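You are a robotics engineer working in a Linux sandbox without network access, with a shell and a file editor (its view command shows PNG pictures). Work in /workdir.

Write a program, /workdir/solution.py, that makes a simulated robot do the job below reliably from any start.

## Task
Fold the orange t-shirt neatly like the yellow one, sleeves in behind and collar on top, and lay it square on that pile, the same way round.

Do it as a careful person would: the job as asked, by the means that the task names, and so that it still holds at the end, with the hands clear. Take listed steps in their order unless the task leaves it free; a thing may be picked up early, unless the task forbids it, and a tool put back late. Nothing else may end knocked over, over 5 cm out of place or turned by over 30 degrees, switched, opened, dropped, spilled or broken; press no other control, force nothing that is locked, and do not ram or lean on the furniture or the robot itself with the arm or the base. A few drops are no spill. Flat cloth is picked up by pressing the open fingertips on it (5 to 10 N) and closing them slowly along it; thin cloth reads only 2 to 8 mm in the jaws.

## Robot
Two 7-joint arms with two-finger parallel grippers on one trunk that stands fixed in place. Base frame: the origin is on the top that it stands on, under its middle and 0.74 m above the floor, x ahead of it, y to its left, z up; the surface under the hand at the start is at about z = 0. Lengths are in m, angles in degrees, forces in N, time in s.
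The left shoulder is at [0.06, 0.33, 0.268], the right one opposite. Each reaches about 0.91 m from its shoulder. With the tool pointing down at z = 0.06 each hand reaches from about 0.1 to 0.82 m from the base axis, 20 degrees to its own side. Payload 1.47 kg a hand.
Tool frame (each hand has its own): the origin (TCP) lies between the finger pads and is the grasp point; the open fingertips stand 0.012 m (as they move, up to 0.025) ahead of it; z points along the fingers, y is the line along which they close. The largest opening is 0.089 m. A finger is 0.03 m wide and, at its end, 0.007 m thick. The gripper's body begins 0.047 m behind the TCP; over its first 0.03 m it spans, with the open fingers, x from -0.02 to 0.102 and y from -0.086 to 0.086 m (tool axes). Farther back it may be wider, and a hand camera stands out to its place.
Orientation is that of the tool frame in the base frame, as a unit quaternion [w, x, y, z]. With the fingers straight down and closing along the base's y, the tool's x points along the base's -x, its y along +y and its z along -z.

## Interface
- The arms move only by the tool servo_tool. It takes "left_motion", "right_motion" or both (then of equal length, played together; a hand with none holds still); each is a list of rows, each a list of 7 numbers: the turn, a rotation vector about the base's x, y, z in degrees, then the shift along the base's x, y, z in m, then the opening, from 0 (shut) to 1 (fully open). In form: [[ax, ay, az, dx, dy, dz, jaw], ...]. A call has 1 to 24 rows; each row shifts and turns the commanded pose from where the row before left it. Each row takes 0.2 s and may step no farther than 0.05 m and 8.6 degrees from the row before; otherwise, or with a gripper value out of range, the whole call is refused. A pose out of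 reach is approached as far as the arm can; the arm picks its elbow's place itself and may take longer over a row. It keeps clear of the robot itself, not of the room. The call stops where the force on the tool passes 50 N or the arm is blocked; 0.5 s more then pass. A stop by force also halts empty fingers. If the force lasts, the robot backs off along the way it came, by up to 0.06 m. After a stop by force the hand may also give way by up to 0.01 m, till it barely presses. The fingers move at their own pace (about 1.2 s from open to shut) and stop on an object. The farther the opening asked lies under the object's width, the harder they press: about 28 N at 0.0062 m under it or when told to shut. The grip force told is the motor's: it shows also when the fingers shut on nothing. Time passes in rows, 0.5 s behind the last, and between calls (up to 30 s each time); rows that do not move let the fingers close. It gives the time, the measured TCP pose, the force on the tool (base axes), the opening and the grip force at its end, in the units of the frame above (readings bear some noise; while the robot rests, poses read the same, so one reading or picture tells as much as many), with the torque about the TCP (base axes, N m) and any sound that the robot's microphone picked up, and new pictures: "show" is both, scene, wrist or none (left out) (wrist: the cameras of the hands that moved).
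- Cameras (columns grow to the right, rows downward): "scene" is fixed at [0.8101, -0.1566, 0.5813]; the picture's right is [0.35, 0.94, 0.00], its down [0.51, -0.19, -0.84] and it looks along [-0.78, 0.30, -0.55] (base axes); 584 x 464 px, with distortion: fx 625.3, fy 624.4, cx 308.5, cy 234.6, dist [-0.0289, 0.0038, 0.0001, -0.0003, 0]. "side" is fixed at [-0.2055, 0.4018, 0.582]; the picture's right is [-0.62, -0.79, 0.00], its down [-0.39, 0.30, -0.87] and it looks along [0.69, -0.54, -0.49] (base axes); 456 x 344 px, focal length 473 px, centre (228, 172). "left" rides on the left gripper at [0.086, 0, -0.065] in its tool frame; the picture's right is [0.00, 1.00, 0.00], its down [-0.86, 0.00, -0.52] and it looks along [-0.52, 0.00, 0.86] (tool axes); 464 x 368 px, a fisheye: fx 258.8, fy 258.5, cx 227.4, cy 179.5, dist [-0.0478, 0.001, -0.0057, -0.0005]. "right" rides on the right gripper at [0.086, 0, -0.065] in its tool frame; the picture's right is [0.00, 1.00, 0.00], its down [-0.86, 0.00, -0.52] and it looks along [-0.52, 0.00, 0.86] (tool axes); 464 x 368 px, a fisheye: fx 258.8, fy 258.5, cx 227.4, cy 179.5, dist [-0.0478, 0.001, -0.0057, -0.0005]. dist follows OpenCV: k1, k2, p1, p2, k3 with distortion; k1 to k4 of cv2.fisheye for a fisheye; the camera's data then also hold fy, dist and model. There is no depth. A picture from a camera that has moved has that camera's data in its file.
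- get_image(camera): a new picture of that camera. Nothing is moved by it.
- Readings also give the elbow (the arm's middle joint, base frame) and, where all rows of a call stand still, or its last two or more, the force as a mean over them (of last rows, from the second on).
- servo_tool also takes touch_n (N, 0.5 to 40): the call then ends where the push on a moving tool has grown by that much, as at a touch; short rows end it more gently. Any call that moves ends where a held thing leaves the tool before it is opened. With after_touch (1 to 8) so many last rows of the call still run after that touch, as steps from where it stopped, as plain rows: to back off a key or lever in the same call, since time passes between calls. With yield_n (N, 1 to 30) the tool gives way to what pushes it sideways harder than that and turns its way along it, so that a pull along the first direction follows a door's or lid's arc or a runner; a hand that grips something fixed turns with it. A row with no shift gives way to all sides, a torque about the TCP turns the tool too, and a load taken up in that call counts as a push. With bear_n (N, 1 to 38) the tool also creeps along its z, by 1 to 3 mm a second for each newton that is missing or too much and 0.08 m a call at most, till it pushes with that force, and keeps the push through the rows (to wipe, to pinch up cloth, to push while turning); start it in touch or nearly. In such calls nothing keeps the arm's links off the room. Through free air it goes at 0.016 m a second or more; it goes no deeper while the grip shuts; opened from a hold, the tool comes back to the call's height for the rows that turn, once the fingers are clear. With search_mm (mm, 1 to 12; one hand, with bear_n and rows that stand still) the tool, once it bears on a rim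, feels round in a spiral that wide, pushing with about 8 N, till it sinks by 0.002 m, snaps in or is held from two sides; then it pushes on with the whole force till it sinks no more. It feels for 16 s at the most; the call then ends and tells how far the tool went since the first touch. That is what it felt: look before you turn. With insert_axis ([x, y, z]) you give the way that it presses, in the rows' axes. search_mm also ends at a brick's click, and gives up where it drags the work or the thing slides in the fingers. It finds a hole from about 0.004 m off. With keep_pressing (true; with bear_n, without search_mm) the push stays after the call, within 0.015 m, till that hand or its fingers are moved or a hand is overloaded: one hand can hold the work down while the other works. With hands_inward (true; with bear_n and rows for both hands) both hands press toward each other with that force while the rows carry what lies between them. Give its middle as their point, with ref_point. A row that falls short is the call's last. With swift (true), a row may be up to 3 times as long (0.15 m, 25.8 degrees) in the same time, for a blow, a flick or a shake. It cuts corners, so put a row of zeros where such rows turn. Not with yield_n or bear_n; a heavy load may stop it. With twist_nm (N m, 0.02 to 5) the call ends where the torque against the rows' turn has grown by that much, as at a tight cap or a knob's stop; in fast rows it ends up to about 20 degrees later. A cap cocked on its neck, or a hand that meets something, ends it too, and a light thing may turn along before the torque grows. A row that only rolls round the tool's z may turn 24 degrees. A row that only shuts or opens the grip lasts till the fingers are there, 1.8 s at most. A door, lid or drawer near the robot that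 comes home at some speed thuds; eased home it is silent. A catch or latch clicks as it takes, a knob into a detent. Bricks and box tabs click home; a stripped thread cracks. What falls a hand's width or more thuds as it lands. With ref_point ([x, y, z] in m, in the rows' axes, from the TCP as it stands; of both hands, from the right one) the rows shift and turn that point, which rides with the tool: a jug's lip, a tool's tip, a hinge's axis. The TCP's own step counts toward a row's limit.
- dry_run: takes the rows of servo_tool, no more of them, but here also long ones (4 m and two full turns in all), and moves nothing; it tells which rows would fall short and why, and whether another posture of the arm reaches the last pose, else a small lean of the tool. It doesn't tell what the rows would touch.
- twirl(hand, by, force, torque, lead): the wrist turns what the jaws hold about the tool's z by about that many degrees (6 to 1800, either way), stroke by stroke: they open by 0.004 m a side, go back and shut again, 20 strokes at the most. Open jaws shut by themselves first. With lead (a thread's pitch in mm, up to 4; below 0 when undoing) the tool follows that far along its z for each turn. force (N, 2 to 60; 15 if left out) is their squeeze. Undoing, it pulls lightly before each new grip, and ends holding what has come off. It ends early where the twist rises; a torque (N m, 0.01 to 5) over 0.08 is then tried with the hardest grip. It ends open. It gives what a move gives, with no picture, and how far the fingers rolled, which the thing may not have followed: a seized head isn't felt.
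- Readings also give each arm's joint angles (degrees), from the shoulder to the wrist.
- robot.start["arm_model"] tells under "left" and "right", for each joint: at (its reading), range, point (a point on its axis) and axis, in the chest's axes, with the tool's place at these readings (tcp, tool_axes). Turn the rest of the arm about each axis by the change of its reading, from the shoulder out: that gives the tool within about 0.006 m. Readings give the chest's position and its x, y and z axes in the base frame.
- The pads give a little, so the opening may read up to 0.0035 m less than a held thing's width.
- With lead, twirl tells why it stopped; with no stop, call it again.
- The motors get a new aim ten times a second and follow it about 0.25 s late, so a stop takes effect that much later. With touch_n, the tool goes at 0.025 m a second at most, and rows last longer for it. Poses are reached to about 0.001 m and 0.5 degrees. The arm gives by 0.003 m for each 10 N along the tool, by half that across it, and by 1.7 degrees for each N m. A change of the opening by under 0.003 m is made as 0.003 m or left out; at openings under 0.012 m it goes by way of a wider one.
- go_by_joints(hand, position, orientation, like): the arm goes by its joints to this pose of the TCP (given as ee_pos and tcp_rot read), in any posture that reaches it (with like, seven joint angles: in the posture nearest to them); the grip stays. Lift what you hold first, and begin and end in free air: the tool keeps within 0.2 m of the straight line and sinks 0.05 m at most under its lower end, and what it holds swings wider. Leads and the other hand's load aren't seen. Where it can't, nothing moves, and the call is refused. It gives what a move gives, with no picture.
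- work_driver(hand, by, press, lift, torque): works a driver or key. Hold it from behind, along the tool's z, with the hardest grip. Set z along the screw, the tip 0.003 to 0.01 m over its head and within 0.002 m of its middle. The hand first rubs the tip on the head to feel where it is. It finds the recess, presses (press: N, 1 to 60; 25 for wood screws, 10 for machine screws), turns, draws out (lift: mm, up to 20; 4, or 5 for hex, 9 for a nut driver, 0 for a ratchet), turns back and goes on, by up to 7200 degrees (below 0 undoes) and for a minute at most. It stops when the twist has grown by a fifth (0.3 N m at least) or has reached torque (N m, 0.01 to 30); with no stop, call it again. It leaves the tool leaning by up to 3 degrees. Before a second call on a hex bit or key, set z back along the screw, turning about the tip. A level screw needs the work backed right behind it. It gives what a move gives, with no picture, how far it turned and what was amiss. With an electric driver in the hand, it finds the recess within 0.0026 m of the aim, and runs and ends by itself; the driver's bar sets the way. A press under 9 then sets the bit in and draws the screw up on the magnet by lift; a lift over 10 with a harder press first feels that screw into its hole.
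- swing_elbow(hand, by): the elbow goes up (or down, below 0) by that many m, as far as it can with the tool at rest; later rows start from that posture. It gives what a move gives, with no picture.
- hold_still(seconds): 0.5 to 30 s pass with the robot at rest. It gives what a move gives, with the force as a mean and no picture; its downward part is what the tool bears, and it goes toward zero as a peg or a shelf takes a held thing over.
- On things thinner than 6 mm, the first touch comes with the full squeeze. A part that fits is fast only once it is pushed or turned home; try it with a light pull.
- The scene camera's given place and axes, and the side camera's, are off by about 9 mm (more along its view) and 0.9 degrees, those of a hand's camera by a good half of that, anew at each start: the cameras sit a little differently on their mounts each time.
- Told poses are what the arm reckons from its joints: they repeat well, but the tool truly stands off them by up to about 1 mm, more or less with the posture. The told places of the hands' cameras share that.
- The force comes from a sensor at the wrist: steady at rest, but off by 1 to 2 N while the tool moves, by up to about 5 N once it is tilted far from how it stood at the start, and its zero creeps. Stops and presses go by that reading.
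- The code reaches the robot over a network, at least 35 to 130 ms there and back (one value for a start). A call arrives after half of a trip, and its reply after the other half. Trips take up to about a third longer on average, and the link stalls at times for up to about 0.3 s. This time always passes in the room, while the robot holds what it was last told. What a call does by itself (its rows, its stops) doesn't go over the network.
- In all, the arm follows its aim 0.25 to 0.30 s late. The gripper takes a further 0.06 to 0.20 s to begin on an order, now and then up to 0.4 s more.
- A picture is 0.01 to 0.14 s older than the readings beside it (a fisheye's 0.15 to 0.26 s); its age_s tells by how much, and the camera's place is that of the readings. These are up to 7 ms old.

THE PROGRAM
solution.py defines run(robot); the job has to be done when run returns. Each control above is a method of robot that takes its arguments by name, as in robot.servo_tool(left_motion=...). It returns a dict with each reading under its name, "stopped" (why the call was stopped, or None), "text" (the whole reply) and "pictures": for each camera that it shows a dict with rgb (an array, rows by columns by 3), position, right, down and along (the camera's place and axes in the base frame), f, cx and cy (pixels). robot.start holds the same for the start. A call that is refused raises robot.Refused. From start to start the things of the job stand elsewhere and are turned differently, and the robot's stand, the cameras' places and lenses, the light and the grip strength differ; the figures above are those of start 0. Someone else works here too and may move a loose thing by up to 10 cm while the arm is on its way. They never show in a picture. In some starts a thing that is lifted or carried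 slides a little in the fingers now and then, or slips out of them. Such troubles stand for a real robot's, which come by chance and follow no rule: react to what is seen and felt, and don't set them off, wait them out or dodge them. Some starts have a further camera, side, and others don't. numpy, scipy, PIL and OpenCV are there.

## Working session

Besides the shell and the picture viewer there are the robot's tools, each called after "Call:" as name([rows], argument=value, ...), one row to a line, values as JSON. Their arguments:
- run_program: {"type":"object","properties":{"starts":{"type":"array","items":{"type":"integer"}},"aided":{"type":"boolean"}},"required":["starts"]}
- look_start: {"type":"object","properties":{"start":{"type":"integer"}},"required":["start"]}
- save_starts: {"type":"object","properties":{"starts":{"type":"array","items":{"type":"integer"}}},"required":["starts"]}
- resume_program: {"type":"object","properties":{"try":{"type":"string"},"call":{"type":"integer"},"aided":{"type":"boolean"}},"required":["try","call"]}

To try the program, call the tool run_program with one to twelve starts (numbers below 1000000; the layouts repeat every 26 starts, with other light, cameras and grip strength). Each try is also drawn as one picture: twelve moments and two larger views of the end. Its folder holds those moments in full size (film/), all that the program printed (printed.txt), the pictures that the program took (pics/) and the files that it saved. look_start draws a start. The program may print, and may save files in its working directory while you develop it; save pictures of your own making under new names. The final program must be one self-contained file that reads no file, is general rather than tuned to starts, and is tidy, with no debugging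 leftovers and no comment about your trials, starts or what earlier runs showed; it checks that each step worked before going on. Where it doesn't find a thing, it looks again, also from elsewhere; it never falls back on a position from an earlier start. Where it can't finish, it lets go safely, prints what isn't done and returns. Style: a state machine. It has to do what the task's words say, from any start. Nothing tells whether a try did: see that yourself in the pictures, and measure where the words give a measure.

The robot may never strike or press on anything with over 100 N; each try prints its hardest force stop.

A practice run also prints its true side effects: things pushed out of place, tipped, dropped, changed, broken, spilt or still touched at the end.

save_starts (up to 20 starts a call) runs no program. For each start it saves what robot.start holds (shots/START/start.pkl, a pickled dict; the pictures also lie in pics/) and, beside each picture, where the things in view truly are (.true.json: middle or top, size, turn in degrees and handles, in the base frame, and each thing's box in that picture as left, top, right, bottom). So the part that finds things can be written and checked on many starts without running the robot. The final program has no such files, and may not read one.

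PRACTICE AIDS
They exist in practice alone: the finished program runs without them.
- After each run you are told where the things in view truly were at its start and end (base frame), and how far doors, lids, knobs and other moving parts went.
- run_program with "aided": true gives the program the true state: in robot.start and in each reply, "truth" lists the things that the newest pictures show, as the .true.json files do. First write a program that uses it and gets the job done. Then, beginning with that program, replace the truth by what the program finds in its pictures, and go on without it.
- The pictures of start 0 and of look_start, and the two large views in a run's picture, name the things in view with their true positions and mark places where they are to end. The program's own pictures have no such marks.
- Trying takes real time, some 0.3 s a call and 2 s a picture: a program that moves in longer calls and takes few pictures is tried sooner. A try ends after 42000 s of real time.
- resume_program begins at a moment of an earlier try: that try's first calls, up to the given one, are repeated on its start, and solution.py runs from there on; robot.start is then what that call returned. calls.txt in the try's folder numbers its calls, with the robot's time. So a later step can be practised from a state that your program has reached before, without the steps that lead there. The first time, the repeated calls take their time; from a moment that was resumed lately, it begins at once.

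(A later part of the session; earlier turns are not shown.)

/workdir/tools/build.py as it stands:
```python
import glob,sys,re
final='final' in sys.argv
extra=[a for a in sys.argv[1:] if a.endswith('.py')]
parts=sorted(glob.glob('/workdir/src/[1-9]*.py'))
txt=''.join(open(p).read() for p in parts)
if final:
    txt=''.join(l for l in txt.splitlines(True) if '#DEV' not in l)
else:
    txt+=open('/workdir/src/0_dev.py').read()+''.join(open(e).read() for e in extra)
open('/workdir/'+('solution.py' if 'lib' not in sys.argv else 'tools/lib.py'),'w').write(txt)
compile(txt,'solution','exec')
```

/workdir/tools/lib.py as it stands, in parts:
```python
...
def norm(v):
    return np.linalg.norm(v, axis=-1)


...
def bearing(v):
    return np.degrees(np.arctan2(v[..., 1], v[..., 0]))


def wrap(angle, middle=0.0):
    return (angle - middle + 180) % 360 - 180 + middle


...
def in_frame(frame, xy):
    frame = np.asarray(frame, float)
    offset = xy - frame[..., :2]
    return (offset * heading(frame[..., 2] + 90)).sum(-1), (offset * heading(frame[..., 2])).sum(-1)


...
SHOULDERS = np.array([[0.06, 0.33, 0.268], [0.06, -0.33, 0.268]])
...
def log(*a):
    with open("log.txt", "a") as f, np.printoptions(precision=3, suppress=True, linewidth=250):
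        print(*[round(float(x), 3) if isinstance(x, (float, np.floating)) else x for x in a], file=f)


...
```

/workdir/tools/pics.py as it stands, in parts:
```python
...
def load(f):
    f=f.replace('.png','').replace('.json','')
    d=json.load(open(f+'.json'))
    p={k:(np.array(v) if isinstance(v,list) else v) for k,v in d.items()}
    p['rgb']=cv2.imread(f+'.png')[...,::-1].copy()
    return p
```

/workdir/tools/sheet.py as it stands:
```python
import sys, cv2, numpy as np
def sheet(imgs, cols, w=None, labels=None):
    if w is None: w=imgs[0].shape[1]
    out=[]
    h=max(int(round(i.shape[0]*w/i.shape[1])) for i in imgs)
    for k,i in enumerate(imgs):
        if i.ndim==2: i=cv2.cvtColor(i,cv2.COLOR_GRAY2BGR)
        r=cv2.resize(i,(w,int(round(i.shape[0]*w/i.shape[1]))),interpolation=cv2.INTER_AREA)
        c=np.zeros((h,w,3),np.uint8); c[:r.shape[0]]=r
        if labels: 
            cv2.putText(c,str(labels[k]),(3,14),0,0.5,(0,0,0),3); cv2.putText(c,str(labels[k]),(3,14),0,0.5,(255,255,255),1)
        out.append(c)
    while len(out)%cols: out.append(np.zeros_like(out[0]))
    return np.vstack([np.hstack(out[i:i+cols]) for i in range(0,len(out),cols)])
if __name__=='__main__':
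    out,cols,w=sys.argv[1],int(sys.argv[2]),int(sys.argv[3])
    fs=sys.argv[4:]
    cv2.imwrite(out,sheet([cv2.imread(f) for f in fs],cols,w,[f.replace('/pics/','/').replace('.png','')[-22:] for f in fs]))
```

```bash
cd /workdir && python tools/build.py lib && export OMP_NUM_THREADS=1 && time python /tmp/steps.py 1 14 21 22 3 4 | grep -v "all 0 "
```

```text
14 38s flat&lay 36 flaps 7 strip 12 +tow 13 all 6 landings [897.   3.   2.  48.  47.  49. 897. 897.  41.  42. 897.   1. 897.   2.
   0. 897.]
   dir 15: n 5 f+ 3 f- 2 both 2 strip 2 tow 2 all 2 best 52
   dir 285: n 2 f+ 2 f- 1 both 1 strip 1 tow 1 all 1 best 66
   dir 300: n 5 f+ 4 f- 4 both 3 strip 2 tow 2 all 2 best 69
   dir 315: n 11 f+ 1 f- 9 both 1 strip 3 tow 3 all 1 best 58
1 50s flat&lay 295 flaps 194 strip 131 +tow 169 all 123 landings [895. 895. 895.   0. 895.   1.   0. 895. 895.   4.   0. 895.   2. 895.
 895. 895.]
   dir 0: n 17 f+ 15 f- 11 both 9 strip 0 tow 8 all 2 best 76
   dir 60: n 2 f+ 2 f- 2 both 2 strip 2 tow 2 all 2 best 67
   dir 75: n 11 f+ 10 f- 11 both 10 strip 11 tow 11 all 10 best 65
   dir 90: n 32 f+ 32 f- 24 both 24 strip 20 tow 20 all 18 best 60
   dir 105: n 38 f+ 38 f- 30 both 30 strip 20 tow 29 all 23 best 52
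   dir 120: n 34 f+ 34 f- 22 both 22 strip 18 tow 23 all 19 best 62
   dir 135: n 8 f+ 8 f- 5 both 5 strip 2 tow 3 all 2 best 68
   dir 240: n 7 f+ 7 f- 7 both 7 strip 0 tow 2 all 1 best 116
   dir 255: n 17 f+ 15 f- 17 both 15 strip 10 tow 10 all 10 best 82
   dir 270: n 36 f+ 30 f- 35 both 29 strip 18 tow 20 all 15 best 69
   dir 285: n 37 f+ 26 f- 36 both 25 strip 16 tow 18 all 15 best 61
   dir 300: n 20 f+ 5 f- 19 both 5 strip 9 tow 15 all 3 best 76
   dir 315: n 5 f+ 4 f- 3 both 3 strip 5 tow 5 all 3 best 62
22 33s flat&lay 146 flaps 112 strip 12 +tow 19 all 16 landings [894. 894. 894.   1. 894.   4.   6. 894. 894.   0.   0. 894.   7. 894.
 894. 894.]
   dir 0: n 2 f+ 2 f- 1 both 1 strip 0 tow 2 all 1 best 85
   dir 90: n 5 f+ 5 f- 4 both 4 strip 4 tow 4 all 4 best 71
   dir 105: n 10 f+ 10 f- 10 both 10 strip 5 tow 6 all 6 best 70
   dir 120: n 17 f+ 17 f- 17 both 17 strip 0 tow 2 all 2 best 87
   dir 255: n 9 f+ 5 f- 7 both 5 strip 1 tow 1 all 1 best 85
   dir 285: n 14 f+ 14 f- 14 both 14 strip 1 tow 2 all 2 best 80
21 46s flat&lay 316 flaps 143 strip 116 +tow 177 all 82 landings [893. 893. 893.  28. 893.  25.  28. 893. 893.   0.   0. 893.   5. 893.
 893. 893.]
   dir 0: n 26 f+ 21 f- 2 both 1 strip 10 tow 26 all 1 best 85
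   dir 15: n 38 f+ 35 f- 20 both 18 strip 26 tow 35 all 18 best 62
   dir 30: n 28 f+ 26 f- 24 both 23 strip 21 tow 24 all 22 best 62
   dir 45: n 3 f+ 3 f- 3 both 3 strip 3 tow 3 all 3 best 72
   dir 75: n 2 f+ 2 f- 1 both 1 strip 2 tow 2 all 1 best 74
   dir 90: n 10 f+ 10 f- 9 both 9 strip 6 tow 6 all 6 best 67
   dir 105: n 16 f+ 16 f- 15 both 15 strip 5 tow 6 all 6 best 66
   dir 180: n 6 f+ 4 f- 6 both 4 strip 3 tow 3 all 1 best 50
   dir 195: n 23 f+ 18 f- 22 both 17 strip 19 tow 19 all 15 best 35
   dir 210: n 9 f+ 2 f- 8 both 2 strip 7 tow 7 all 2 best 46
   dir 285: n 12 f+ 5 f- 10 both 3 strip 2 tow 4 all 1 best 79
   dir 300: n 11 f+ 6 f- 9 both 5 strip 2 tow 7 all 1 best 102
   dir 315: n 28 f+ 9 f- 18 both 5 strip 3 tow 6 all 2 best 82
   dir 345: n 20 f+ 14 f- 7 both 4 strip 2 tow 13 all 3 best 95
3 81s flat&lay 1264 flaps 1037 strip 1063 +tow 1080 all 898 landings [896.  44.  42. 896.  43. 896. 896. 896.   5.   4. 896.   0. 896.   3.
   4. 896.]
   dir 0: n 80 f+ 70 f- 77 both 67 strip 68 tow 73 all 63 best 45
   dir 15: n 55 f+ 50 f- 51 both 47 strip 46 tow 46 all 43 best 41
   dir 30: n 40 f+ 38 f- 36 both 35 strip 36 tow 36 all 33 best 37
   dir 45: n 37 f+ 36 f- 33 both 32 strip 36 tow 36 all 31 best 37
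   dir 60: n 33 f+ 33 f- 25 both 25 strip 32 tow 32 all 25 best 29
   dir 75: n 62 f+ 51 f- 44 both 35 strip 58 tow 58 all 34 best 27
   dir 90: n 80 f+ 68 f- 65 both 55 strip 73 tow 73 all 51 best 25
   dir 105: n 51 f+ 50 f- 40 both 39 strip 51 tow 51 all 39 best 25
   dir 120: n 29 f+ 29 f- 29 both 29 strip 25 tow 28 all 28 best 22
   dir 135: n 28 f+ 25 f- 28 both 25 strip 26 tow 26 all 23 best 17
   dir 150: n 49 f+ 45 f- 44 both 41 strip 41 tow 41 all 37 best 18
   dir 165: n 61 f+ 61 f- 50 both 50 strip 52 tow 53 all 49 best 21
   dir 180: n 54 f+ 53 f- 49 both 48 strip 34 tow 34 all 34 best 20
   dir 195: n 41 f+ 39 f- 39 both 37 strip 27 tow 27 all 27 best 18
   dir 210: n 24 f+ 24 f- 18 both 18 strip 24 tow 24 all 18 best 16
   dir 225: n 34 f+ 32 f- 25 both 23 strip 29 tow 29 all 19 best 15
   dir 240: n 46 f+ 45 f- 41 both 40 strip 39 tow 39 all 35 best 14
   dir 255: n 70 f+ 66 f- 63 both 59 strip 59 tow 59 all 49 best 18
   dir 270: n 71 f+ 50 f- 66 both 45 strip 57 tow 57 all 35 best 28
   dir 285: n 77 f+ 58 f- 74 both 55 strip 56 tow 59 all 38 best 28
   dir 300: n 64 f+ 57 f- 63 both 56 strip 43 tow 46 all 36 best 29
   dir 315: n 55 f+ 55 f- 53 both 53 strip 46 tow 46 all 44 best 36
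   dir 330: n 62 f+ 62 f- 62 both 62 strip 51 tow 52 all 52 best 46
   dir 345: n 61 f+ 61 f- 61 both 61 strip 54 tow 55 all 55 best 51
4 91s flat&lay 1890 flaps 1704 strip 1827 +tow 1829 all 1650 landings [850.   8.  11. 850.   7. 850. 850. 850. 850. 850. 850.  12. 850.  11.
   9. 850.]
   dir 0: n 65 f+ 61 f- 65 both 61 strip 64 tow 64 all 61 best 25
   dir 15: n 74 f+ 70 f- 72 both 68 strip 72 tow 72 all 66 best 21
   dir 30: n 82 f+ 80 f- 76 both 74 strip 78 tow 79 all 71 best 22
   dir 45: n 85 f+ 84 f- 79 both 78 strip 81 tow 81 all 74 best 20
   dir 60: n 94 f+ 92 f- 85 both 83 strip 92 tow 92 all 81 best 20
   dir 75: n 109 f+ 106 f- 98 both 95 strip 109 tow 109 all 95 best 31
   dir 90: n 113 f+ 108 f- 101 both 96 strip 113 tow 113 all 96 best 49
   dir 105: n 83 f+ 78 f- 80 both 75 strip 83 tow 83 all 75 best 48
   dir 120: n 70 f+ 64 f- 70 both 64 strip 70 tow 70 all 64 best 45
   dir 135: n 56 f+ 48 f- 56 both 48 strip 54 tow 54 all 46 best 39
   dir 150: n 60 f+ 58 f- 60 both 58 strip 59 tow 59 all 57 best 29
   dir 165: n 58 f+ 58 f- 54 both 54 strip 53 tow 53 all 49 best 30
   dir 180: n 56 f+ 56 f- 55 both 55 strip 44 tow 44 all 43 best 32
   dir 195: n 47 f+ 47 f- 47 both 47 strip 47 tow 47 all 47 best 31
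   dir 210: n 52 f+ 51 f- 50 both 49 strip 52 tow 52 all 49 best 27
   dir 225: n 64 f+ 63 f- 59 both 58 strip 63 tow 63 all 57 best 23
   dir 240: n 87 f+ 85 f- 81 both 79 strip 85 tow 85 all 78 best 18
   dir 255: n 112 f+ 104 f- 105 both 97 strip 111 tow 111 all 97 best 24
   dir 270: n 127 f+ 104 f- 115 both 92 strip 117 tow 117 all 86 best 25
   dir 285: n 98 f+ 84 f- 95 both 81 strip 95 tow 95 all 78 best 20
   dir 300: n 75 f+ 72 f- 74 both 71 strip 73 tow 73 all 69 best 20
   dir 315: n 78 f+ 78 f- 77 both 77 strip 75 tow 75 all 74 best 19
   dir 330: n 73 f+ 73 f- 72 both 72 strip 67 tow 68 all 67 best 19
   dir 345: n 72 f+ 72 f- 72 both 72 strip 70 tow 70 all 70 best 20
real	4m1.300s
user	7m35.373s
sys	0m1.384s
```

View /workdir/view/a.png

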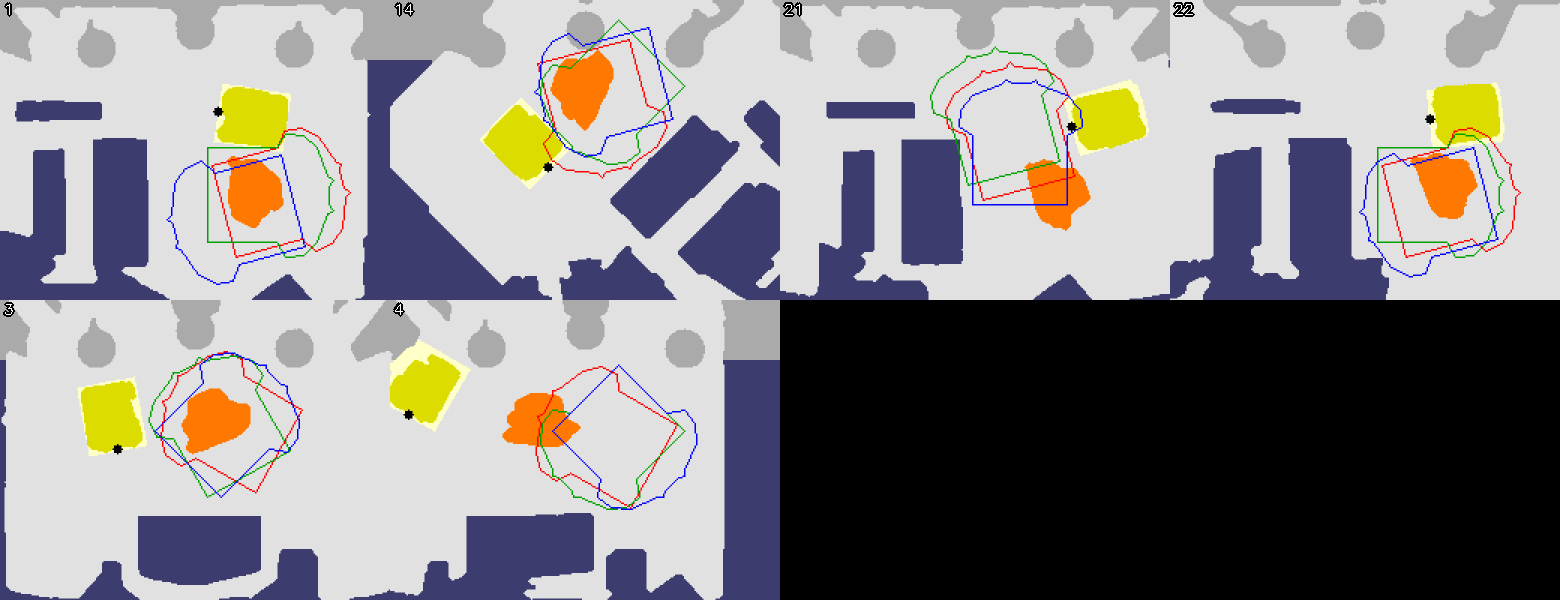

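```bash
cd /workdir && python - <<'E'
import sys,cv2,glob,json; sys.path.insert(0,'tools')
from sheet import sheet
ims=[cv2.imread(f'shots/{k}/pics/000_scene.png') for k in (1,14,21,22)]
cv2.imwrite('view/a.png',sheet(ims,2,580,[1,14,21,22]))
for k in (1,14,21,22):
    seen={}
    for f in glob.glob(f'shots/{k}/pics/*.true.json'):
        d=json.load(open(f))
        for t in (d if isinstance(d,list) else d.get('things',d.values())):
            if isinstance(t,dict): seen[t.get('name')]={a:b for a,b in t.items() if a not in('box','name','own_corners','handles')}
    for n,v in seen.items(): print(k,n,str(v)[:200])
E
```

```text
1 orange t-shirt {'centre': [0.527, 0.189, 0.026], 'corners': [[0.583, 0.292, 0.005], [0.461, 0.265, 0.031], [0.419, 0.109, 0.007], [0.628, 0.135, 0.008]], 'top_z': 0.073, 'lies_open': 0.24, 'neck': [0.64, 0.168, 0.00
1 wringer leaflet {'centre': [0.56, -0.251, 0.133], 'size': [0.42, 0.193, 0.265], 'yaw': 0.0, 'tilt': 0, 'foot_top_z': [0.0, 0.265]}
1 folded yellow t-shirt {'centre': [0.289, 0.188, 0.031], 'size': [0.189, 0.229, 0.021], 'yaw': 171.0, 'tilt': 0, 'foot_top_z': [0.021, 0.042]}
1 folded white t-shirt {'centre': [0.286, 0.178, 0.01], 'size': [0.189, 0.229, 0.021], 'yaw': 168.0, 'tilt': 0, 'foot_top_z': [-0.002, 0.022]}
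14 orange t-shirt {'centre': [0.202, -0.01, 0.026], 'corners': [[0.104, -0.074, 0.005], [0.224, -0.108, 0.031], [0.335, 0.009, 0.007], [0.139, 0.085, 0.008]], 'top_z': 0.073, 'lies_open': 0.24, 'neck': [0.113, 0.062, 0
14 wringer leaflet {'centre': [0.489, 0.291, 0.133], 'size': [0.42, 0.193, 0.265], 'yaw': 135.0, 'tilt': 0, 'foot_top_z': [0.0, 0.265]}
14 folded yellow t-shirt {'centre': [0.378, -0.201, 0.031], 'size': [0.189, 0.229, 0.021], 'yaw': -45.0, 'tilt': 0, 'foot_top_z': [0.021, 0.042]}
14 folded white t-shirt {'centre': [0.384, -0.192, 0.01], 'size': [0.189, 0.229, 0.021], 'yaw': -48.0, 'tilt': 0, 'foot_top_z': [-0.002, 0.022]}
21 orange t-shirt {'centre': [0.529, 0.257, 0.026], 'corners': [[0.563, 0.37, 0.005], [0.449, 0.319, 0.031], [0.44, 0.157, 0.007], [0.639, 0.226, 0.008]], 'top_z': 0.073, 'lies_open': 0.24, 'neck': [0.644, 0.26, 0.001]
21 folded yellow t-shirt {'centre': [0.29, 0.432, 0.031], 'size': [0.189, 0.229, 0.021], 'yaw': -167.0, 'tilt': 0, 'foot_top_z': [0.021, 0.042]}
21 folded white t-shirt {'centre': [0.302, 0.422, 0.01], 'size': [0.189, 0.229, 0.021], 'yaw': -169.0, 'tilt': 0, 'foot_top_z': [-0.002, 0.022]}
21 wringer leaflet {'centre': [0.56, -0.151, 0.133], 'size': [0.42, 0.193, 0.265], 'yaw': 0.0, 'tilt': 0, 'foot_top_z': [0.0, 0.265]}
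22 orange t-shirt {'centre': [0.517, 0.266, 0.026], 'corners': [[0.537, 0.381, 0.005], [0.43, 0.317, 0.031], [0.44, 0.155, 0.007], [0.63, 0.247, 0.008]], 'top_z': 0.073, 'lies_open': 0.24, 'neck': [0.631, 0.282, 0.001]
22 wringer leaflet {'centre': [0.56, -0.151, 0.133], 'size': [0.42, 0.193, 0.265], 'yaw': 0.0, 'tilt': 0, 'foot_top_z': [0.0, 0.265]}
22 folded yellow t-shirt {'centre': [0.284, 0.33, 0.031], 'size': [0.189, 0.229, 0.021], 'yaw': -174.0, 'tilt': 0, 'foot_top_z': [0.021, 0.042]}
22 folded white t-shirt {'centre': [0.293, 0.318, 0.01], 'size': [0.189, 0.229, 0.021], 'yaw': -177.0, 'tilt': 0, 'foot_top_z': [-0.002, 0.022]}
22 sprung bearing {'centre': [0.428, -0.39, 0.13], 'size': [0.02, 0.024, 0.052], 'yaw': 0.0, 'tilt': 0, 'foot_top_z': [0.104, 0.156]}
22 new roller {'centre': [0.56, -0.39, 0.102], 'size': [0.279, 0.046, 0.046], 'yaw': 0.0, 'tilt': 0, 'foot_top_z': [0.08, 0.125]}
```

View /workdir/view/a.png

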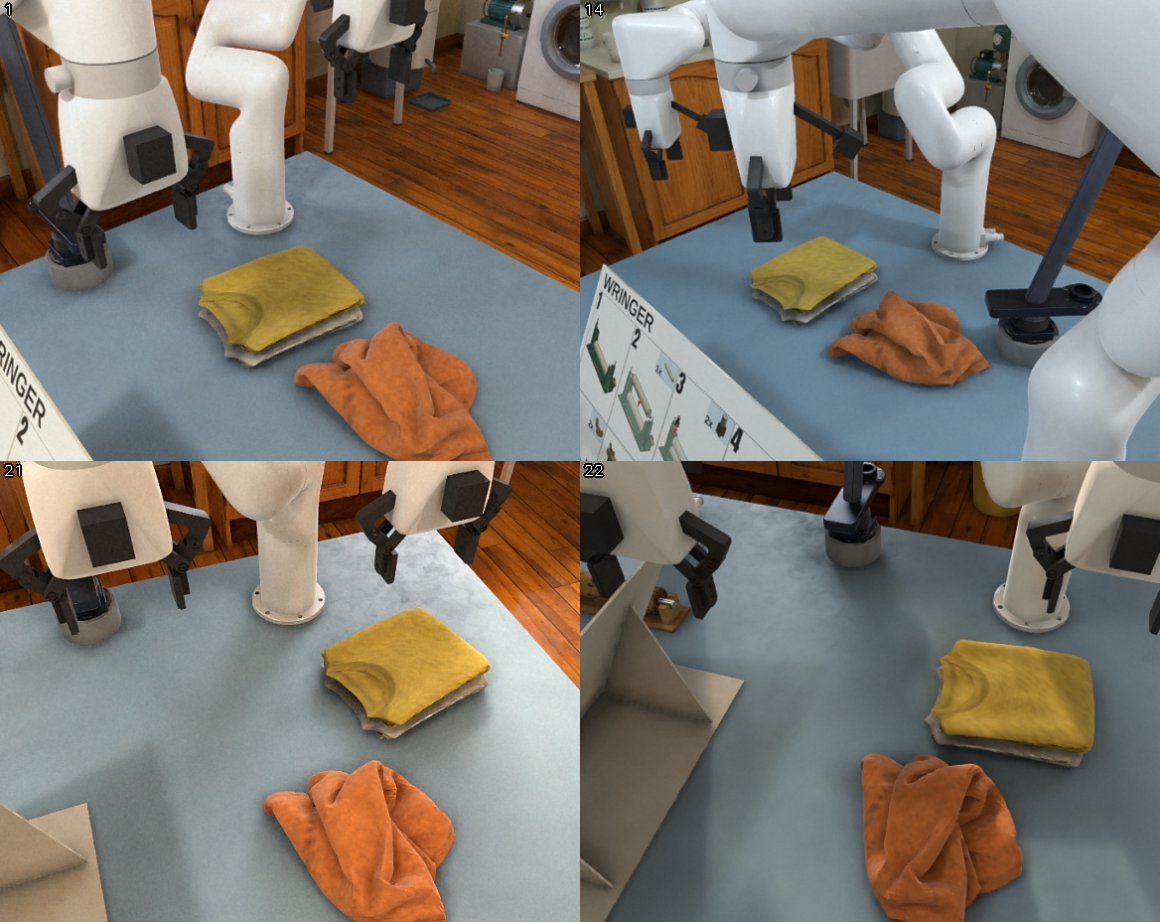

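```bash
cd /workdir && cat > tools/hangs.py <<'E'
"""table of all hangs in runs"""
import re,glob,sys,numpy as np
sys.path.insert(0,'/workdir/tools')
from lib import wrap,norm,heading,bearing,SHOULDERS,in_frame
num=lambda s:np.array(re.findall(r'-?\d+\.?\d*(?:e-?\d+)?',s),float)
def poses(l):
    m=re.findall(r'\| ([lr]) (\[[^\]]*\]) f(\[[^\]]*\]) w([\d.]+)',l); return {h:(num(p),float(w)) for h,p,f,w in m}
def fit(l):
    a=re.match(r'fit (\[.*?\]) (\[.*?\]) (\S+) (\S+) (\[.*?\]) print (\w+) (\[.*?\])',l)
    return dict(frame=num(a[1]),scale=num(a[2]),score=float(a[3]),cover=float(a[4]),sl=num(a[5]),up=a[6]=='True',parts=num(a[7]))
def hangs(runs):
    for d in sorted(x for r in runs for x in glob.glob(f'/workdir/runs/{r}_start*')):
        last=None;h=None;n=0
        for l in open(d+'/log.txt'):
            if l.startswith('hang ') and not l.startswith('hang packet'):
                a=re.match(r'hang (\w+) pick (\[.*?\]) start (\[.*?\]) end (\[.*?\]) (.*)',l)
                if not a: continue
                n+=1; h=dict(run=d.split('/')[-1],n=n,grip=a[1],pickxy=num(a[2]),start=num(a[3]),end=num(a[4]),turns=a[5].strip(),before=last,setback=None,phase=0)
            elif h and l.startswith('  mv'):
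                p=poses(l)
                if len(p)==2:
                    P=np.array([p[k][0] for k in 'lr']); W=[p[k][1] for k in 'lr']
                    if 'bear_n' in l: h['pick']=P;h['w']=W;h['phase']=1
                    elif h['phase']==1 and 'touch_n' not in l and 'swift' not in l and max(W)<25: h['up']=P
                    elif h['phase']==2 and max(W)<25: h['last']=P;h['wend']=W
            elif h and l.startswith('taut'): h['taut']=float(l.split()[1]);h['phase']=2
            elif h and l.startswith('STATE'): h['phase']=3
            elif h and l.startswith('SETBACK') and h['phase']<3: h['setback']=l[8:60].strip()
            elif l.startswith('fit '):
                last=fit(l)
                if h: h['after']=last; yield h; h=None
def row(h):
    t=lambda k:'%3.0f %3.0f'%tuple(norm(h[k][:,4:])) if k in h else '  -   -'
    def tw(k):
        if k not in h: return '  -   -'
        P=h[k]; return '%3.0f %3.0f'%tuple(wrap(2*(P[:,3]-bearing(P[0,:2]-P[1,:2])))/2)
    def sd(k):
        if k not in h: return '  -   -'
        P=h[k]; u=(P[0,:2]-P[1,:2])/norm(P[0,:2]-P[1,:2]); return '%3.0f %3.0f'%tuple(P[:,4:]@u*(1,-1))
    a,b=h['after'],h['before']; way=bearing(h['end'][:2]-h['start'][:2]); e=in_frame([*h['end'][:2],way+180],a['frame'][:2])
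    return f"{h['run'][1:3]}_{h['run'][9:]} {h['n']:2d} {h['grip'][:4]} b{b['score']:.2f} tilt {t('pick')} /{t('up')} /{t('last')} tw {tw('pick')} /{tw('last')} out {sd('last')} w{np.round(h.get('w',[0,0]),1)} t{h.get('taut',0):.3f} -> {a['score']:.2f} {a['scale'][0]:.2f} {a['scale'][1]:.3f} c{a['cover']:.2f} s{a['sl'].min():2.0f} {'U' if a['up'] else 'd'} err {1000*e[0]:4.0f} {1000*e[1]:4.0f} {wrap(a['frame'][2]-way-180):4.0f} {h['setback'] or ''}"
if __name__=='__main__':
    for h in hangs(sys.argv[1].split(',')):
        if h['grip'] in sys.argv[2].split(',') and (len(sys.argv)<4 or h['run'][9:] in sys.argv[3:]): print(row(h))
E
python tools/hangs.py 029 hem,edge,tips,shoulders 209 229 230 | cut -c1-200 | awk '$2<=13'
```

```text
29_209  1 tips b0.18 tilt   5  26 /  5  25 / 25   2 tw   6  20 / -6   2 out  22  -1 w[6.  6.5] t0.136 -> 0.45 0.94 0.971 c0.74 s 0 U err  -54  284  154 
29_209  2 edge b0.45 tilt   4   4 / 80  62 /  6   8 tw   0   0 /  0   0 out  -2  -0 w[4.5 4.7] t0.123 -> 0.77 0.96 0.948 c0.94 s10 d err  -10  -22   -1 
29_209  3 hem b0.77 tilt   1   2 / 76  16 / 14  39 tw  -0  -0 /  7  -4 out   3 -35 w[5.3 4. ] t0.152 -> 0.28 1.01 1.042 c0.31 s 0 d err   12   -3    8 the cloth slipped from the fingers
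29_209  4 tips b0.33 tilt  24  33 /  3   3 /  2  13 tw -33  29 / -3  -3 out  -2   7 w[4.5 2.7] t0.180 -> 0.26 1.03 0.997 c0.45 s 0 d err   51  206 -156 
29_209  5 edge b0.26 tilt   2  16 / 33 116 / 13  18 tw  -1  -3 / -2  -2 out  -1 -15 w[5.3 2.5] t0.139 -> 0.65 0.95 0.920 c0.89 s 0 d err   -9  -26   -3 
29_209  6 hem b0.65 tilt  11  33 / 34  94 /  -   - tw  -6  11 /  -   - out   -   - w[3.5 4.5] t0.000 -> 0.15 0.99 0.991 c0.32 s 0 d err   41  244  -32 stopped in row 22 (right hand): the arm was block
29_209  7 tips b0.15 tilt   9  34 / 13   4 /  9  22 tw  -2  38 / -3  -4 out  -7   3 w[6.7 5.3] t0.147 -> 0.28 0.94 0.984 c0.60 s 0 U err    2  239 -174 
29_209  8 edge b0.28 tilt   8  12 / 73  16 / 21  28 tw  -1   3 /  1  -4 out   4 -12 w[4.5 5.3] t0.136 -> 0.46 1.00 1.007 c0.77 s 0 d err  -20  -77   17 
29_209  9 edge b0.46 tilt  27  16 / 48  42 / 12  33 tw -29  16 /  3   6 out   3 -30 w[1.5 2. ] t0.124 -> 0.55 0.97 0.967 c0.88 s 0 U err  -48  -16    6 
29_209 10 edge b0.55 tilt  10  21 / 79  65 /  7   8 tw  36   5 / -1   0 out  -4  -2 w[3.5 3.5] t0.101 -> 0.53 0.97 0.970 c0.88 s 2 d err  -26  356  169 
29_209 11 tips b0.53 tilt  26  20 /  2  17 / 25   9 tw -10   3 / -7   1 out  21  -9 w[3.2 7.3] t0.219 -> 0.27 0.99 0.998 c0.40 s 0 d err  -83  237  164 
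29_209 12 edge b0.27 tilt  32   9 /  -   - /  -   - tw  27 -22 /  -   - out   -   - w[0.  2.5] t0.000 -> 0.28 0.98 1.007 c0.38 s 0 d err  189   68   74 the fingers caught no cloth
29_209 13 edge b0.28 tilt   0   0 / 43  93 / 16  18 tw  -0  -0 / -3  -2 out   6 -15 w[4.7 5.3] t0.150 -> 0.36 0.98 0.998 c0.69 s 0 U err -134  170   99 
29_229  1 tips b0.18 tilt  14   8 /  6   4 /  3  20 tw   5   1 /  1   1 out   1  20 w[5.9 7. ] t0.178 -> 0.34 1.00 0.996 c0.65 s 0 d err   41  287 -168 
29_229  2 edge b0.34 tilt  11   2 /  5  12 /  -   - tw -18 -30 /  -   - out   -   - w[2.2 1.1] t0.000 -> 0.43 0.96 1.005 c0.79 s 0 d err   10  -21   -5 the cloth slipped from the fingers
29_229  3 tips b0.43 tilt   0   0 /  0  13 / 29   8 tw   0   0 /  5   6 out  27  -6 w[3.7 4.8] t0.203 -> 0.29 0.99 1.008 c0.46 s 0 d err  -49  238  169 
29_229  4 edge b0.29 tilt  21  14 / 16  30 / 20  14 tw  16  20 / 17  15 out -17  14 w[2.2 5.6] t0.095 -> 0.55 1.01 0.997 c0.86 s 1 d err  114  348 -141 
29_229  5 edge b0.55 tilt  23  14 / 71  49 / 11   8 tw -21  -6 / -1  -2 out  -7  -7 w[6.3 5.9] t0.125 -> 0.66 1.00 0.920 c0.96 s 2 d err -154  116   81 
29_229  6 hem b0.66 tilt   4  33 /  9   6 /  2  24 tw  26  35 /  0   1 out  -0  24 w[2.2 1.9] t0.147 -> 0.92 0.99 1.023 c0.98 s 7 d err   -1  -14    1 
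29_229  7 hem b0.92 tilt   6  27 / 18   4 /  5  27 tw   1  19 /  0  12 out  -5  27 w[3.  1.9] t0.153 -> 0.66 0.94 1.013 c0.94 s12 d err  -70  -73    7 
29_229  8 edge b0.66 tilt  16  19 / 11   8 /  2  17 tw  14  19 / -1   1 out   0  16 w[3.3 3. ] t0.149 -> 0.51 0.98 0.987 c0.88 s 0 U err   79  336 -152 
29_229  9 edge b0.51 tilt  31  12 / 25   4 /  6  16 tw -13  13 /  1   2 out  -1  10 w[3.3 3.7] t0.152 -> 0.84 0.97 1.018 c0.96 s 0 U err -177  150   96 
29_229 10 hem b0.84 tilt   2  30 / 14  19 /  1  19 tw   8  37 /  0  -1 out   0  19 w[5.2 1.9] t0.148 -> 0.67 0.94 1.040 c0.94 s51 d err   86  -71   -7 
29_229 11 edge b0.67 tilt   4  21 /  -   - /  -   - tw   0   6 /  -   - out   -   - w[2.2 0. ] t0.000 -> 0.61 0.95 1.035 c0.85 s19 d err   78  -51   -7 the fingers caught no cloth
29_229 12 edge b0.61 tilt  17   3 / 24   3 /  7  13 tw   7  -0 / -3  -2 out  -6  12 w[4.1 2.2] t0.151 -> 0.43 0.94 0.934 c0.77 s 1 U err  -49  380  156 stopped in row 12 (right hand): the force on the
29_229 13 tips b0.31 tilt   7   8 / 14   1 /  9  37 tw  -8  10 /  3   3 out  -8  28 w[4.4 4.8] t0.167 -> 0.15 0.99 1.006 c0.23 s 0 d err -128   92  136 
29_230  1 tips b0.18 tilt   8  22 / 16  15 / 20  20 tw   4   2 / 16   2 out -15  15 w[4.4 6.3] t0.135 -> 0.38 0.94 0.992 c0.74 s 0 d err   53  307 -160 
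29_230  2 edge b0.38 tilt   4   4 / 57  59 /  6   7 tw   0   0 / -0  -0 out  -0   0 w[4.4 4.1] t0.137 -> 0.92 1.01 0.994 c0.98 s25 d err   -7  -15    0 
29_230  3 hem b0.92 tilt   0   1 / 54  38 / 20  52 tw  -0  -0 / 31  33 out   9   9 w[5.2 3.7] t0.152 -> 0.88 0.99 0.995 c0.98 s29 d err    7  -23   -1 
29_230  4 shou b0.88 tilt   8  33 / 50  29 / 16  53 tw  14  20 / -3  -1 out   7 -24 w[4.8 3.3] t0.135 -> 0.70 0.97 0.996 c0.94 s35 U err   10  341 -178 
29_230  5 hem b0.70 tilt   2  33 / 69  22 / 17  37 tw   2  16 /  9  -9 out   0 -19 w[4.8 4.8] t0.142 -> 0.42 1.01 0.968 c0.83 s 9 d err -102  -56    9 
29_230  6 edge b0.42 tilt   5  33 / 40  94 / 27   8 tw  12  30 / -3  -4 out  -0  -8 w[2.2 3.7] t0.134 -> 0.79 0.95 1.014 c0.97 s28 d err   51  369 -158 stopped in row 17 (right hand): the arm was bloc
29_230  7 hem b0.79 tilt   3  33 /  -   - /  -   - tw   5  30 /  -   - out   -   - w[2.2 0. ] t0.000 -> 0.78 0.97 1.006 c0.96 s25 d err  -74  -68   22 the fingers caught no cloth
29_230  8 tips b0.32 tilt  22  33 / 13   2 /  3  17 tw -29  39 / -0   2 out  -3  16 w[5.9 5.9] t0.182 -> 0.20 0.99 0.993 c0.36 s 0 d err  -96  226  150 
29_230  9 edge b0.20 tilt   1   1 / 33 102 /  -   - tw   0   0 /  -   - out   -   - w[4.4 3.3] t0.000 -> 0.18 0.98 0.963 c0.34 s 0 d err -118  248   56 stopped in row 2 (right hand): the arm was block
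29_230 10 tips b0.18 tilt  23  33 / 60  38 / 15  54 tw  -3  77 / -3  -6 out   5 -30 w[4.4 4.8] t0.188 -> 0.35 0.99 1.013 c0.53 s 0 d err   26  292 -174 
29_230 11 edge b0.35 tilt  13  33 / 56  64 / 23  18 tw  17  15 /  7   6 out -23 -12 w[2.2 4.1] t0.088 -> 0.46 0.98 1.031 c0.82 s 5 U err   41  -21   -2 
29_230 12 tips b0.46 tilt  20  33 /  2  14 / 29   7 tw   3  22 /  4   5 out  27  -7 w[5.2 4.4] t0.213 -> 0.32 0.95 0.989 c0.49 s 0 d err  -17  265  170 
29_230 13 edge b0.32 tilt   6   5 /  -   - /  -   - tw  -0   2 /  -   - out   -   - w[0.  3.3] t0.000 -> 0.27 0.94 1.017 c0.47 s 3 d err  -32    3 -150 the fingers caught no cloth
```

```bash
cd /workdir && python tools/hangs.py 024,025,026,029 hem | cut -c1-175 > /tmp/hem.txt; wc -l /tmp/hem.txt; python - <<'E'
import sys; sys.path.insert(0,'/workdir/tools')
from hangs import *
H=[h for h in hangs(['024','025','026','029']) if h['grip']=='hem']
print(len(H),'setbacks',[ (h['setback'] or '')[:22] for h in H if h['setback']])
R=[]
for h in H:
    if 'last' not in h or 'up' not in h or h['setback']: continue
    u=lambda P:(P[0,:2]-P[1,:2])/norm(P[0,:2]-P[1,:2])
    tw=lambda P:abs(wrap(2*(P[:,3]-bearing(P[0,:2]-P[1,:2])))/2).max()
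    a=h['after']; b=h['before']
    R.append([b['score'],norm(h['pick'][:,4:]).max(),norm(h['up'][:,4:]).max(),norm(h['last'][:,4:]).max(),tw(h['pick']),tw(h['last']),abs(h['last'][:,4:]@u(h['last'])).max(),max(h['w']),h['taut'],b['scale'][1],b['scale'][0],a['score'],a['scale'][1],a['sl'].min(),(a['score']>.8)&(a['scale'][1]>.995)&(a['sl'].min()>8)])
R=np.array(R); N='bscore picktilt uptilt lasttilt picktw lasttw lastside wmax taut bscale1 bscale0'.split()
for k,n in enumerate(N):
    q=np.percentile(R[:,k],[0,25,50,75,90,100])
    print(n,' | '.join('%.3g-%.3g n%d sc%.2f L%.3f ok%.2f'%(a,b,m.sum(),R[m,11].mean(),R[m,12].mean(),R[m,14].mean()) for a,b in zip(q,q[1:]) for m in [(R[:,k]>=a)&(R[:,k]<=b)]))
print('rejections among score>.8:',(R[:,11]>.8).sum(),'short',((R[:,11]>.8)&(R[:,12]<=.995)).sum(),'sleeve',((R[:,11]>.8)&(R[:,13]<=8)).sum())
E
```

```text
160 /tmp/hem.txt
160 setbacks ['the fingers caught no ', 'the cloth slipped from', 'the fingers caught no ', 'the fingers caught no ', 'the fingers caught no ', 'the fingers caught no ', 'the fingers caught no ', 'the fingers caught no ', 'the fingers caught no ', 'the fingers caught no ', 'the fingers caught no ', 'the fingers caught no ', 'the fingers caught no ', 'the fingers caught no ', 'the cloth slipped from', 'stopped in row 22 (rig', 'the fingers caught no ', 'the fingers caught no ', 'the fingers caught no ']
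bscore 0.116-0.564 n36 sc0.74 L1.004 ok0.28 | 0.564-0.77 n36 sc0.84 L1.016 ok0.61 | 0.77-0.841 n37 sc0.85 L1.007 ok0.62 | 0.841-0.907 n23 sc0.88 L1.019 ok0.78 | 0.907-0.925 n15 sc0.88 L1.022 ok0.80
picktilt 0-5.1 n36 sc0.85 L1.020 ok0.67 | 5.1-12 n38 sc0.81 L1.013 ok0.58 | 12-18.1 n37 sc0.86 L1.010 ok0.57 | 18.1-27.1 n23 sc0.80 L1.010 ok0.57 | 27.1-33.1 n15 sc0.79 L0.994 ok0.33
uptilt 0-19 n36 sc0.86 L1.012 ok0.56 | 19-32 n36 sc0.81 L1.010 ok0.44 | 32-44.2 n36 sc0.80 L1.009 ok0.56 | 44.2-72.2 n22 sc0.80 L1.012 ok0.59 | 72.2-96.3 n15 sc0.89 L1.020 ok0.87
lasttilt 1-12.2 n36 sc0.84 L1.013 ok0.64 | 12.2-19.6 n36 sc0.83 L1.018 ok0.64 | 19.6-31 n36 sc0.84 L1.014 ok0.56 | 31-36.1 n22 sc0.80 L1.002 ok0.45 | 36.1-52 n15 sc0.79 L1.001 ok0.47
picktw 0.0202-0.642 n36 sc0.84 L1.018 ok0.58 | 0.642-6.76 n36 sc0.82 L1.013 ok0.69 | 6.76-19.4 n36 sc0.80 L1.013 ok0.47 | 19.4-31.2 n22 sc0.83 L1.000 ok0.50 | 31.2-75.1 n15 sc0.86 L1.010 ok0.53
lasttw 0.00492-1.14 n36 sc0.85 L1.016 ok0.69 | 1.14-3.47 n36 sc0.85 L1.018 ok0.61 | 3.47-12.9 n36 sc0.79 L1.006 ok0.44 | 12.9-19.3 n22 sc0.83 L1.017 ok0.55 | 19.3-39.6 n15 sc0.78 L0.990 ok0.40
lastside 0.419-5.53 n36 sc0.82 L1.012 ok0.50 | 5.53-10 n36 sc0.86 L1.012 ok0.67 | 10-16.5 n36 sc0.79 L1.016 ok0.61 | 16.5-22.3 n22 sc0.82 L1.000 ok0.45 | 22.3-43.1 n15 sc0.85 L1.010 ok0.47
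wmax 1.5-3.3 n37 sc0.86 L1.022 ok0.68 | 3.3-4.1 n39 sc0.82 L1.010 ok0.64 | 4.1-4.8 n41 sc0.81 L1.011 ok0.61 | 4.8-5.5 n22 sc0.78 L0.995 ok0.32 | 5.5-6.8 n17 sc0.81 L1.001 ok0.29
taut 0.102-0.144 n40 sc0.77 L1.002 ok0.35 | 0.144-0.148 n53 sc0.84 L1.014 ok0.68 | 0.148-0.15 n49 sc0.83 L1.017 ok0.63 | 0.15-0.152 n31 sc0.86 L1.013 ok0.58 | 0.152-0.155 n15 sc0.87 L1.019 ok0.67
bscale1 0.92-0.97 n38 sc0.83 L1.005 ok0.39 | 0.97-0.994 n37 sc0.78 L1.010 ok0.41 | 0.994-1.01 n37 sc0.84 L1.009 ok0.65 | 1.01-1.03 n24 sc0.86 L1.024 ok0.79 | 1.03-1.05 n15 sc0.88 L1.021 ok0.87
bscale0 0.94-0.959 n36 sc0.84 L1.012 ok0.53 | 0.959-0.984 n40 sc0.82 L1.009 ok0.55 | 0.984-1 n36 sc0.84 L1.005 ok0.47 | 1-1.02 n23 sc0.81 L1.025 ok0.65 | 1.02-1.04 n15 sc0.78 L1.011 ok0.67
rejections among score>.8: 109 short 21 sleeve 14
```

```bash
cd /workdir && python - <<'E'
import sys; sys.path.insert(0,'/workdir/tools')
from hangs import *
np.set_printoptions(suppress=True,linewidth=200,precision=1)
A=list(hangs(['025','026','029']))
from collections import Counter
print(Counter((h['grip'],(h['setback'] or '')[:20]) for h in A))
for h in A:
    if h['setback'] and 'caught' in h['setback'] and h['grip'] in('hem','shoulders'):
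        print(h['run'],h['n'],h['grip'],'b%.2f'%h['before']['score'],h['pick'].astype(int).tolist(),h['w'],(h['pickxy']*1000).astype(int))
E
```

```text
Counter({('edge', ''): 107, ('hem', ''): 98, ('tips', ''): 82, ('shoulders', ''): 10, ('edge', 'the fingers caught n'): 10, ('hem', 'the fingers caught n'): 5, ('edge', 'the cloth slipped fr'): 2, ('edge', 'stopped in row 12 (r'): 2, ('shoulders', 'the cloth slipped fr'): 1, ('tips', 'stopped in row 13 (r'): 1, ('hem', 'the cloth slipped fr'): 1, ('hem', 'stopped in row 22 (r'): 1, ('shoulders', 'the fingers caught n'): 1, ('edge', 'stopped in row 3 (ri'): 1, ('tips', 'a hand fell short'): 1, ('edge', 'stopped in row 17 (r'): 1, ('edge', 'stopped in row 2 (ri'): 1})
026_start182 2 hem b0.50 [[206, 44, 29, 167, 10, -2], [447, -3, 28, 347, -8, 2]] [0.0, 2.0] [204  44 446  -4]
026_start202 7 hem b0.84 [[114, 61, 28, 151, 1, -1], [346, -64, 29, 331, -1, 1]] [2.0, 0.0] [114  62 344 -64]
029_start222 4 shoulders b0.90 [[368, -58, 52, 19, -13, -5], [122, -133, 29, 200, -11, -4]] [0.0, 2.7] [ 371  -57  123 -135]
029_start230 7 hem b0.79 [[591, 492, 27, 218, -2, -2], [395, 366, 30, 243, 15, 29]] [2.2, 0.0] [589 493 383 343]
029_start230 16 hem b0.80 [[595, 473, 28, 205, 6, 3], [352, 335, 65, 245, 14, 30]] [2.2, 0.0] [593 473 349 331]
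029_start230 17 hem b0.79 [[595, 470, 28, 208, 5, 2], [351, 339, 64, 244, 14, 29]] [5.2, 0.0] [591 470 349 332]
```

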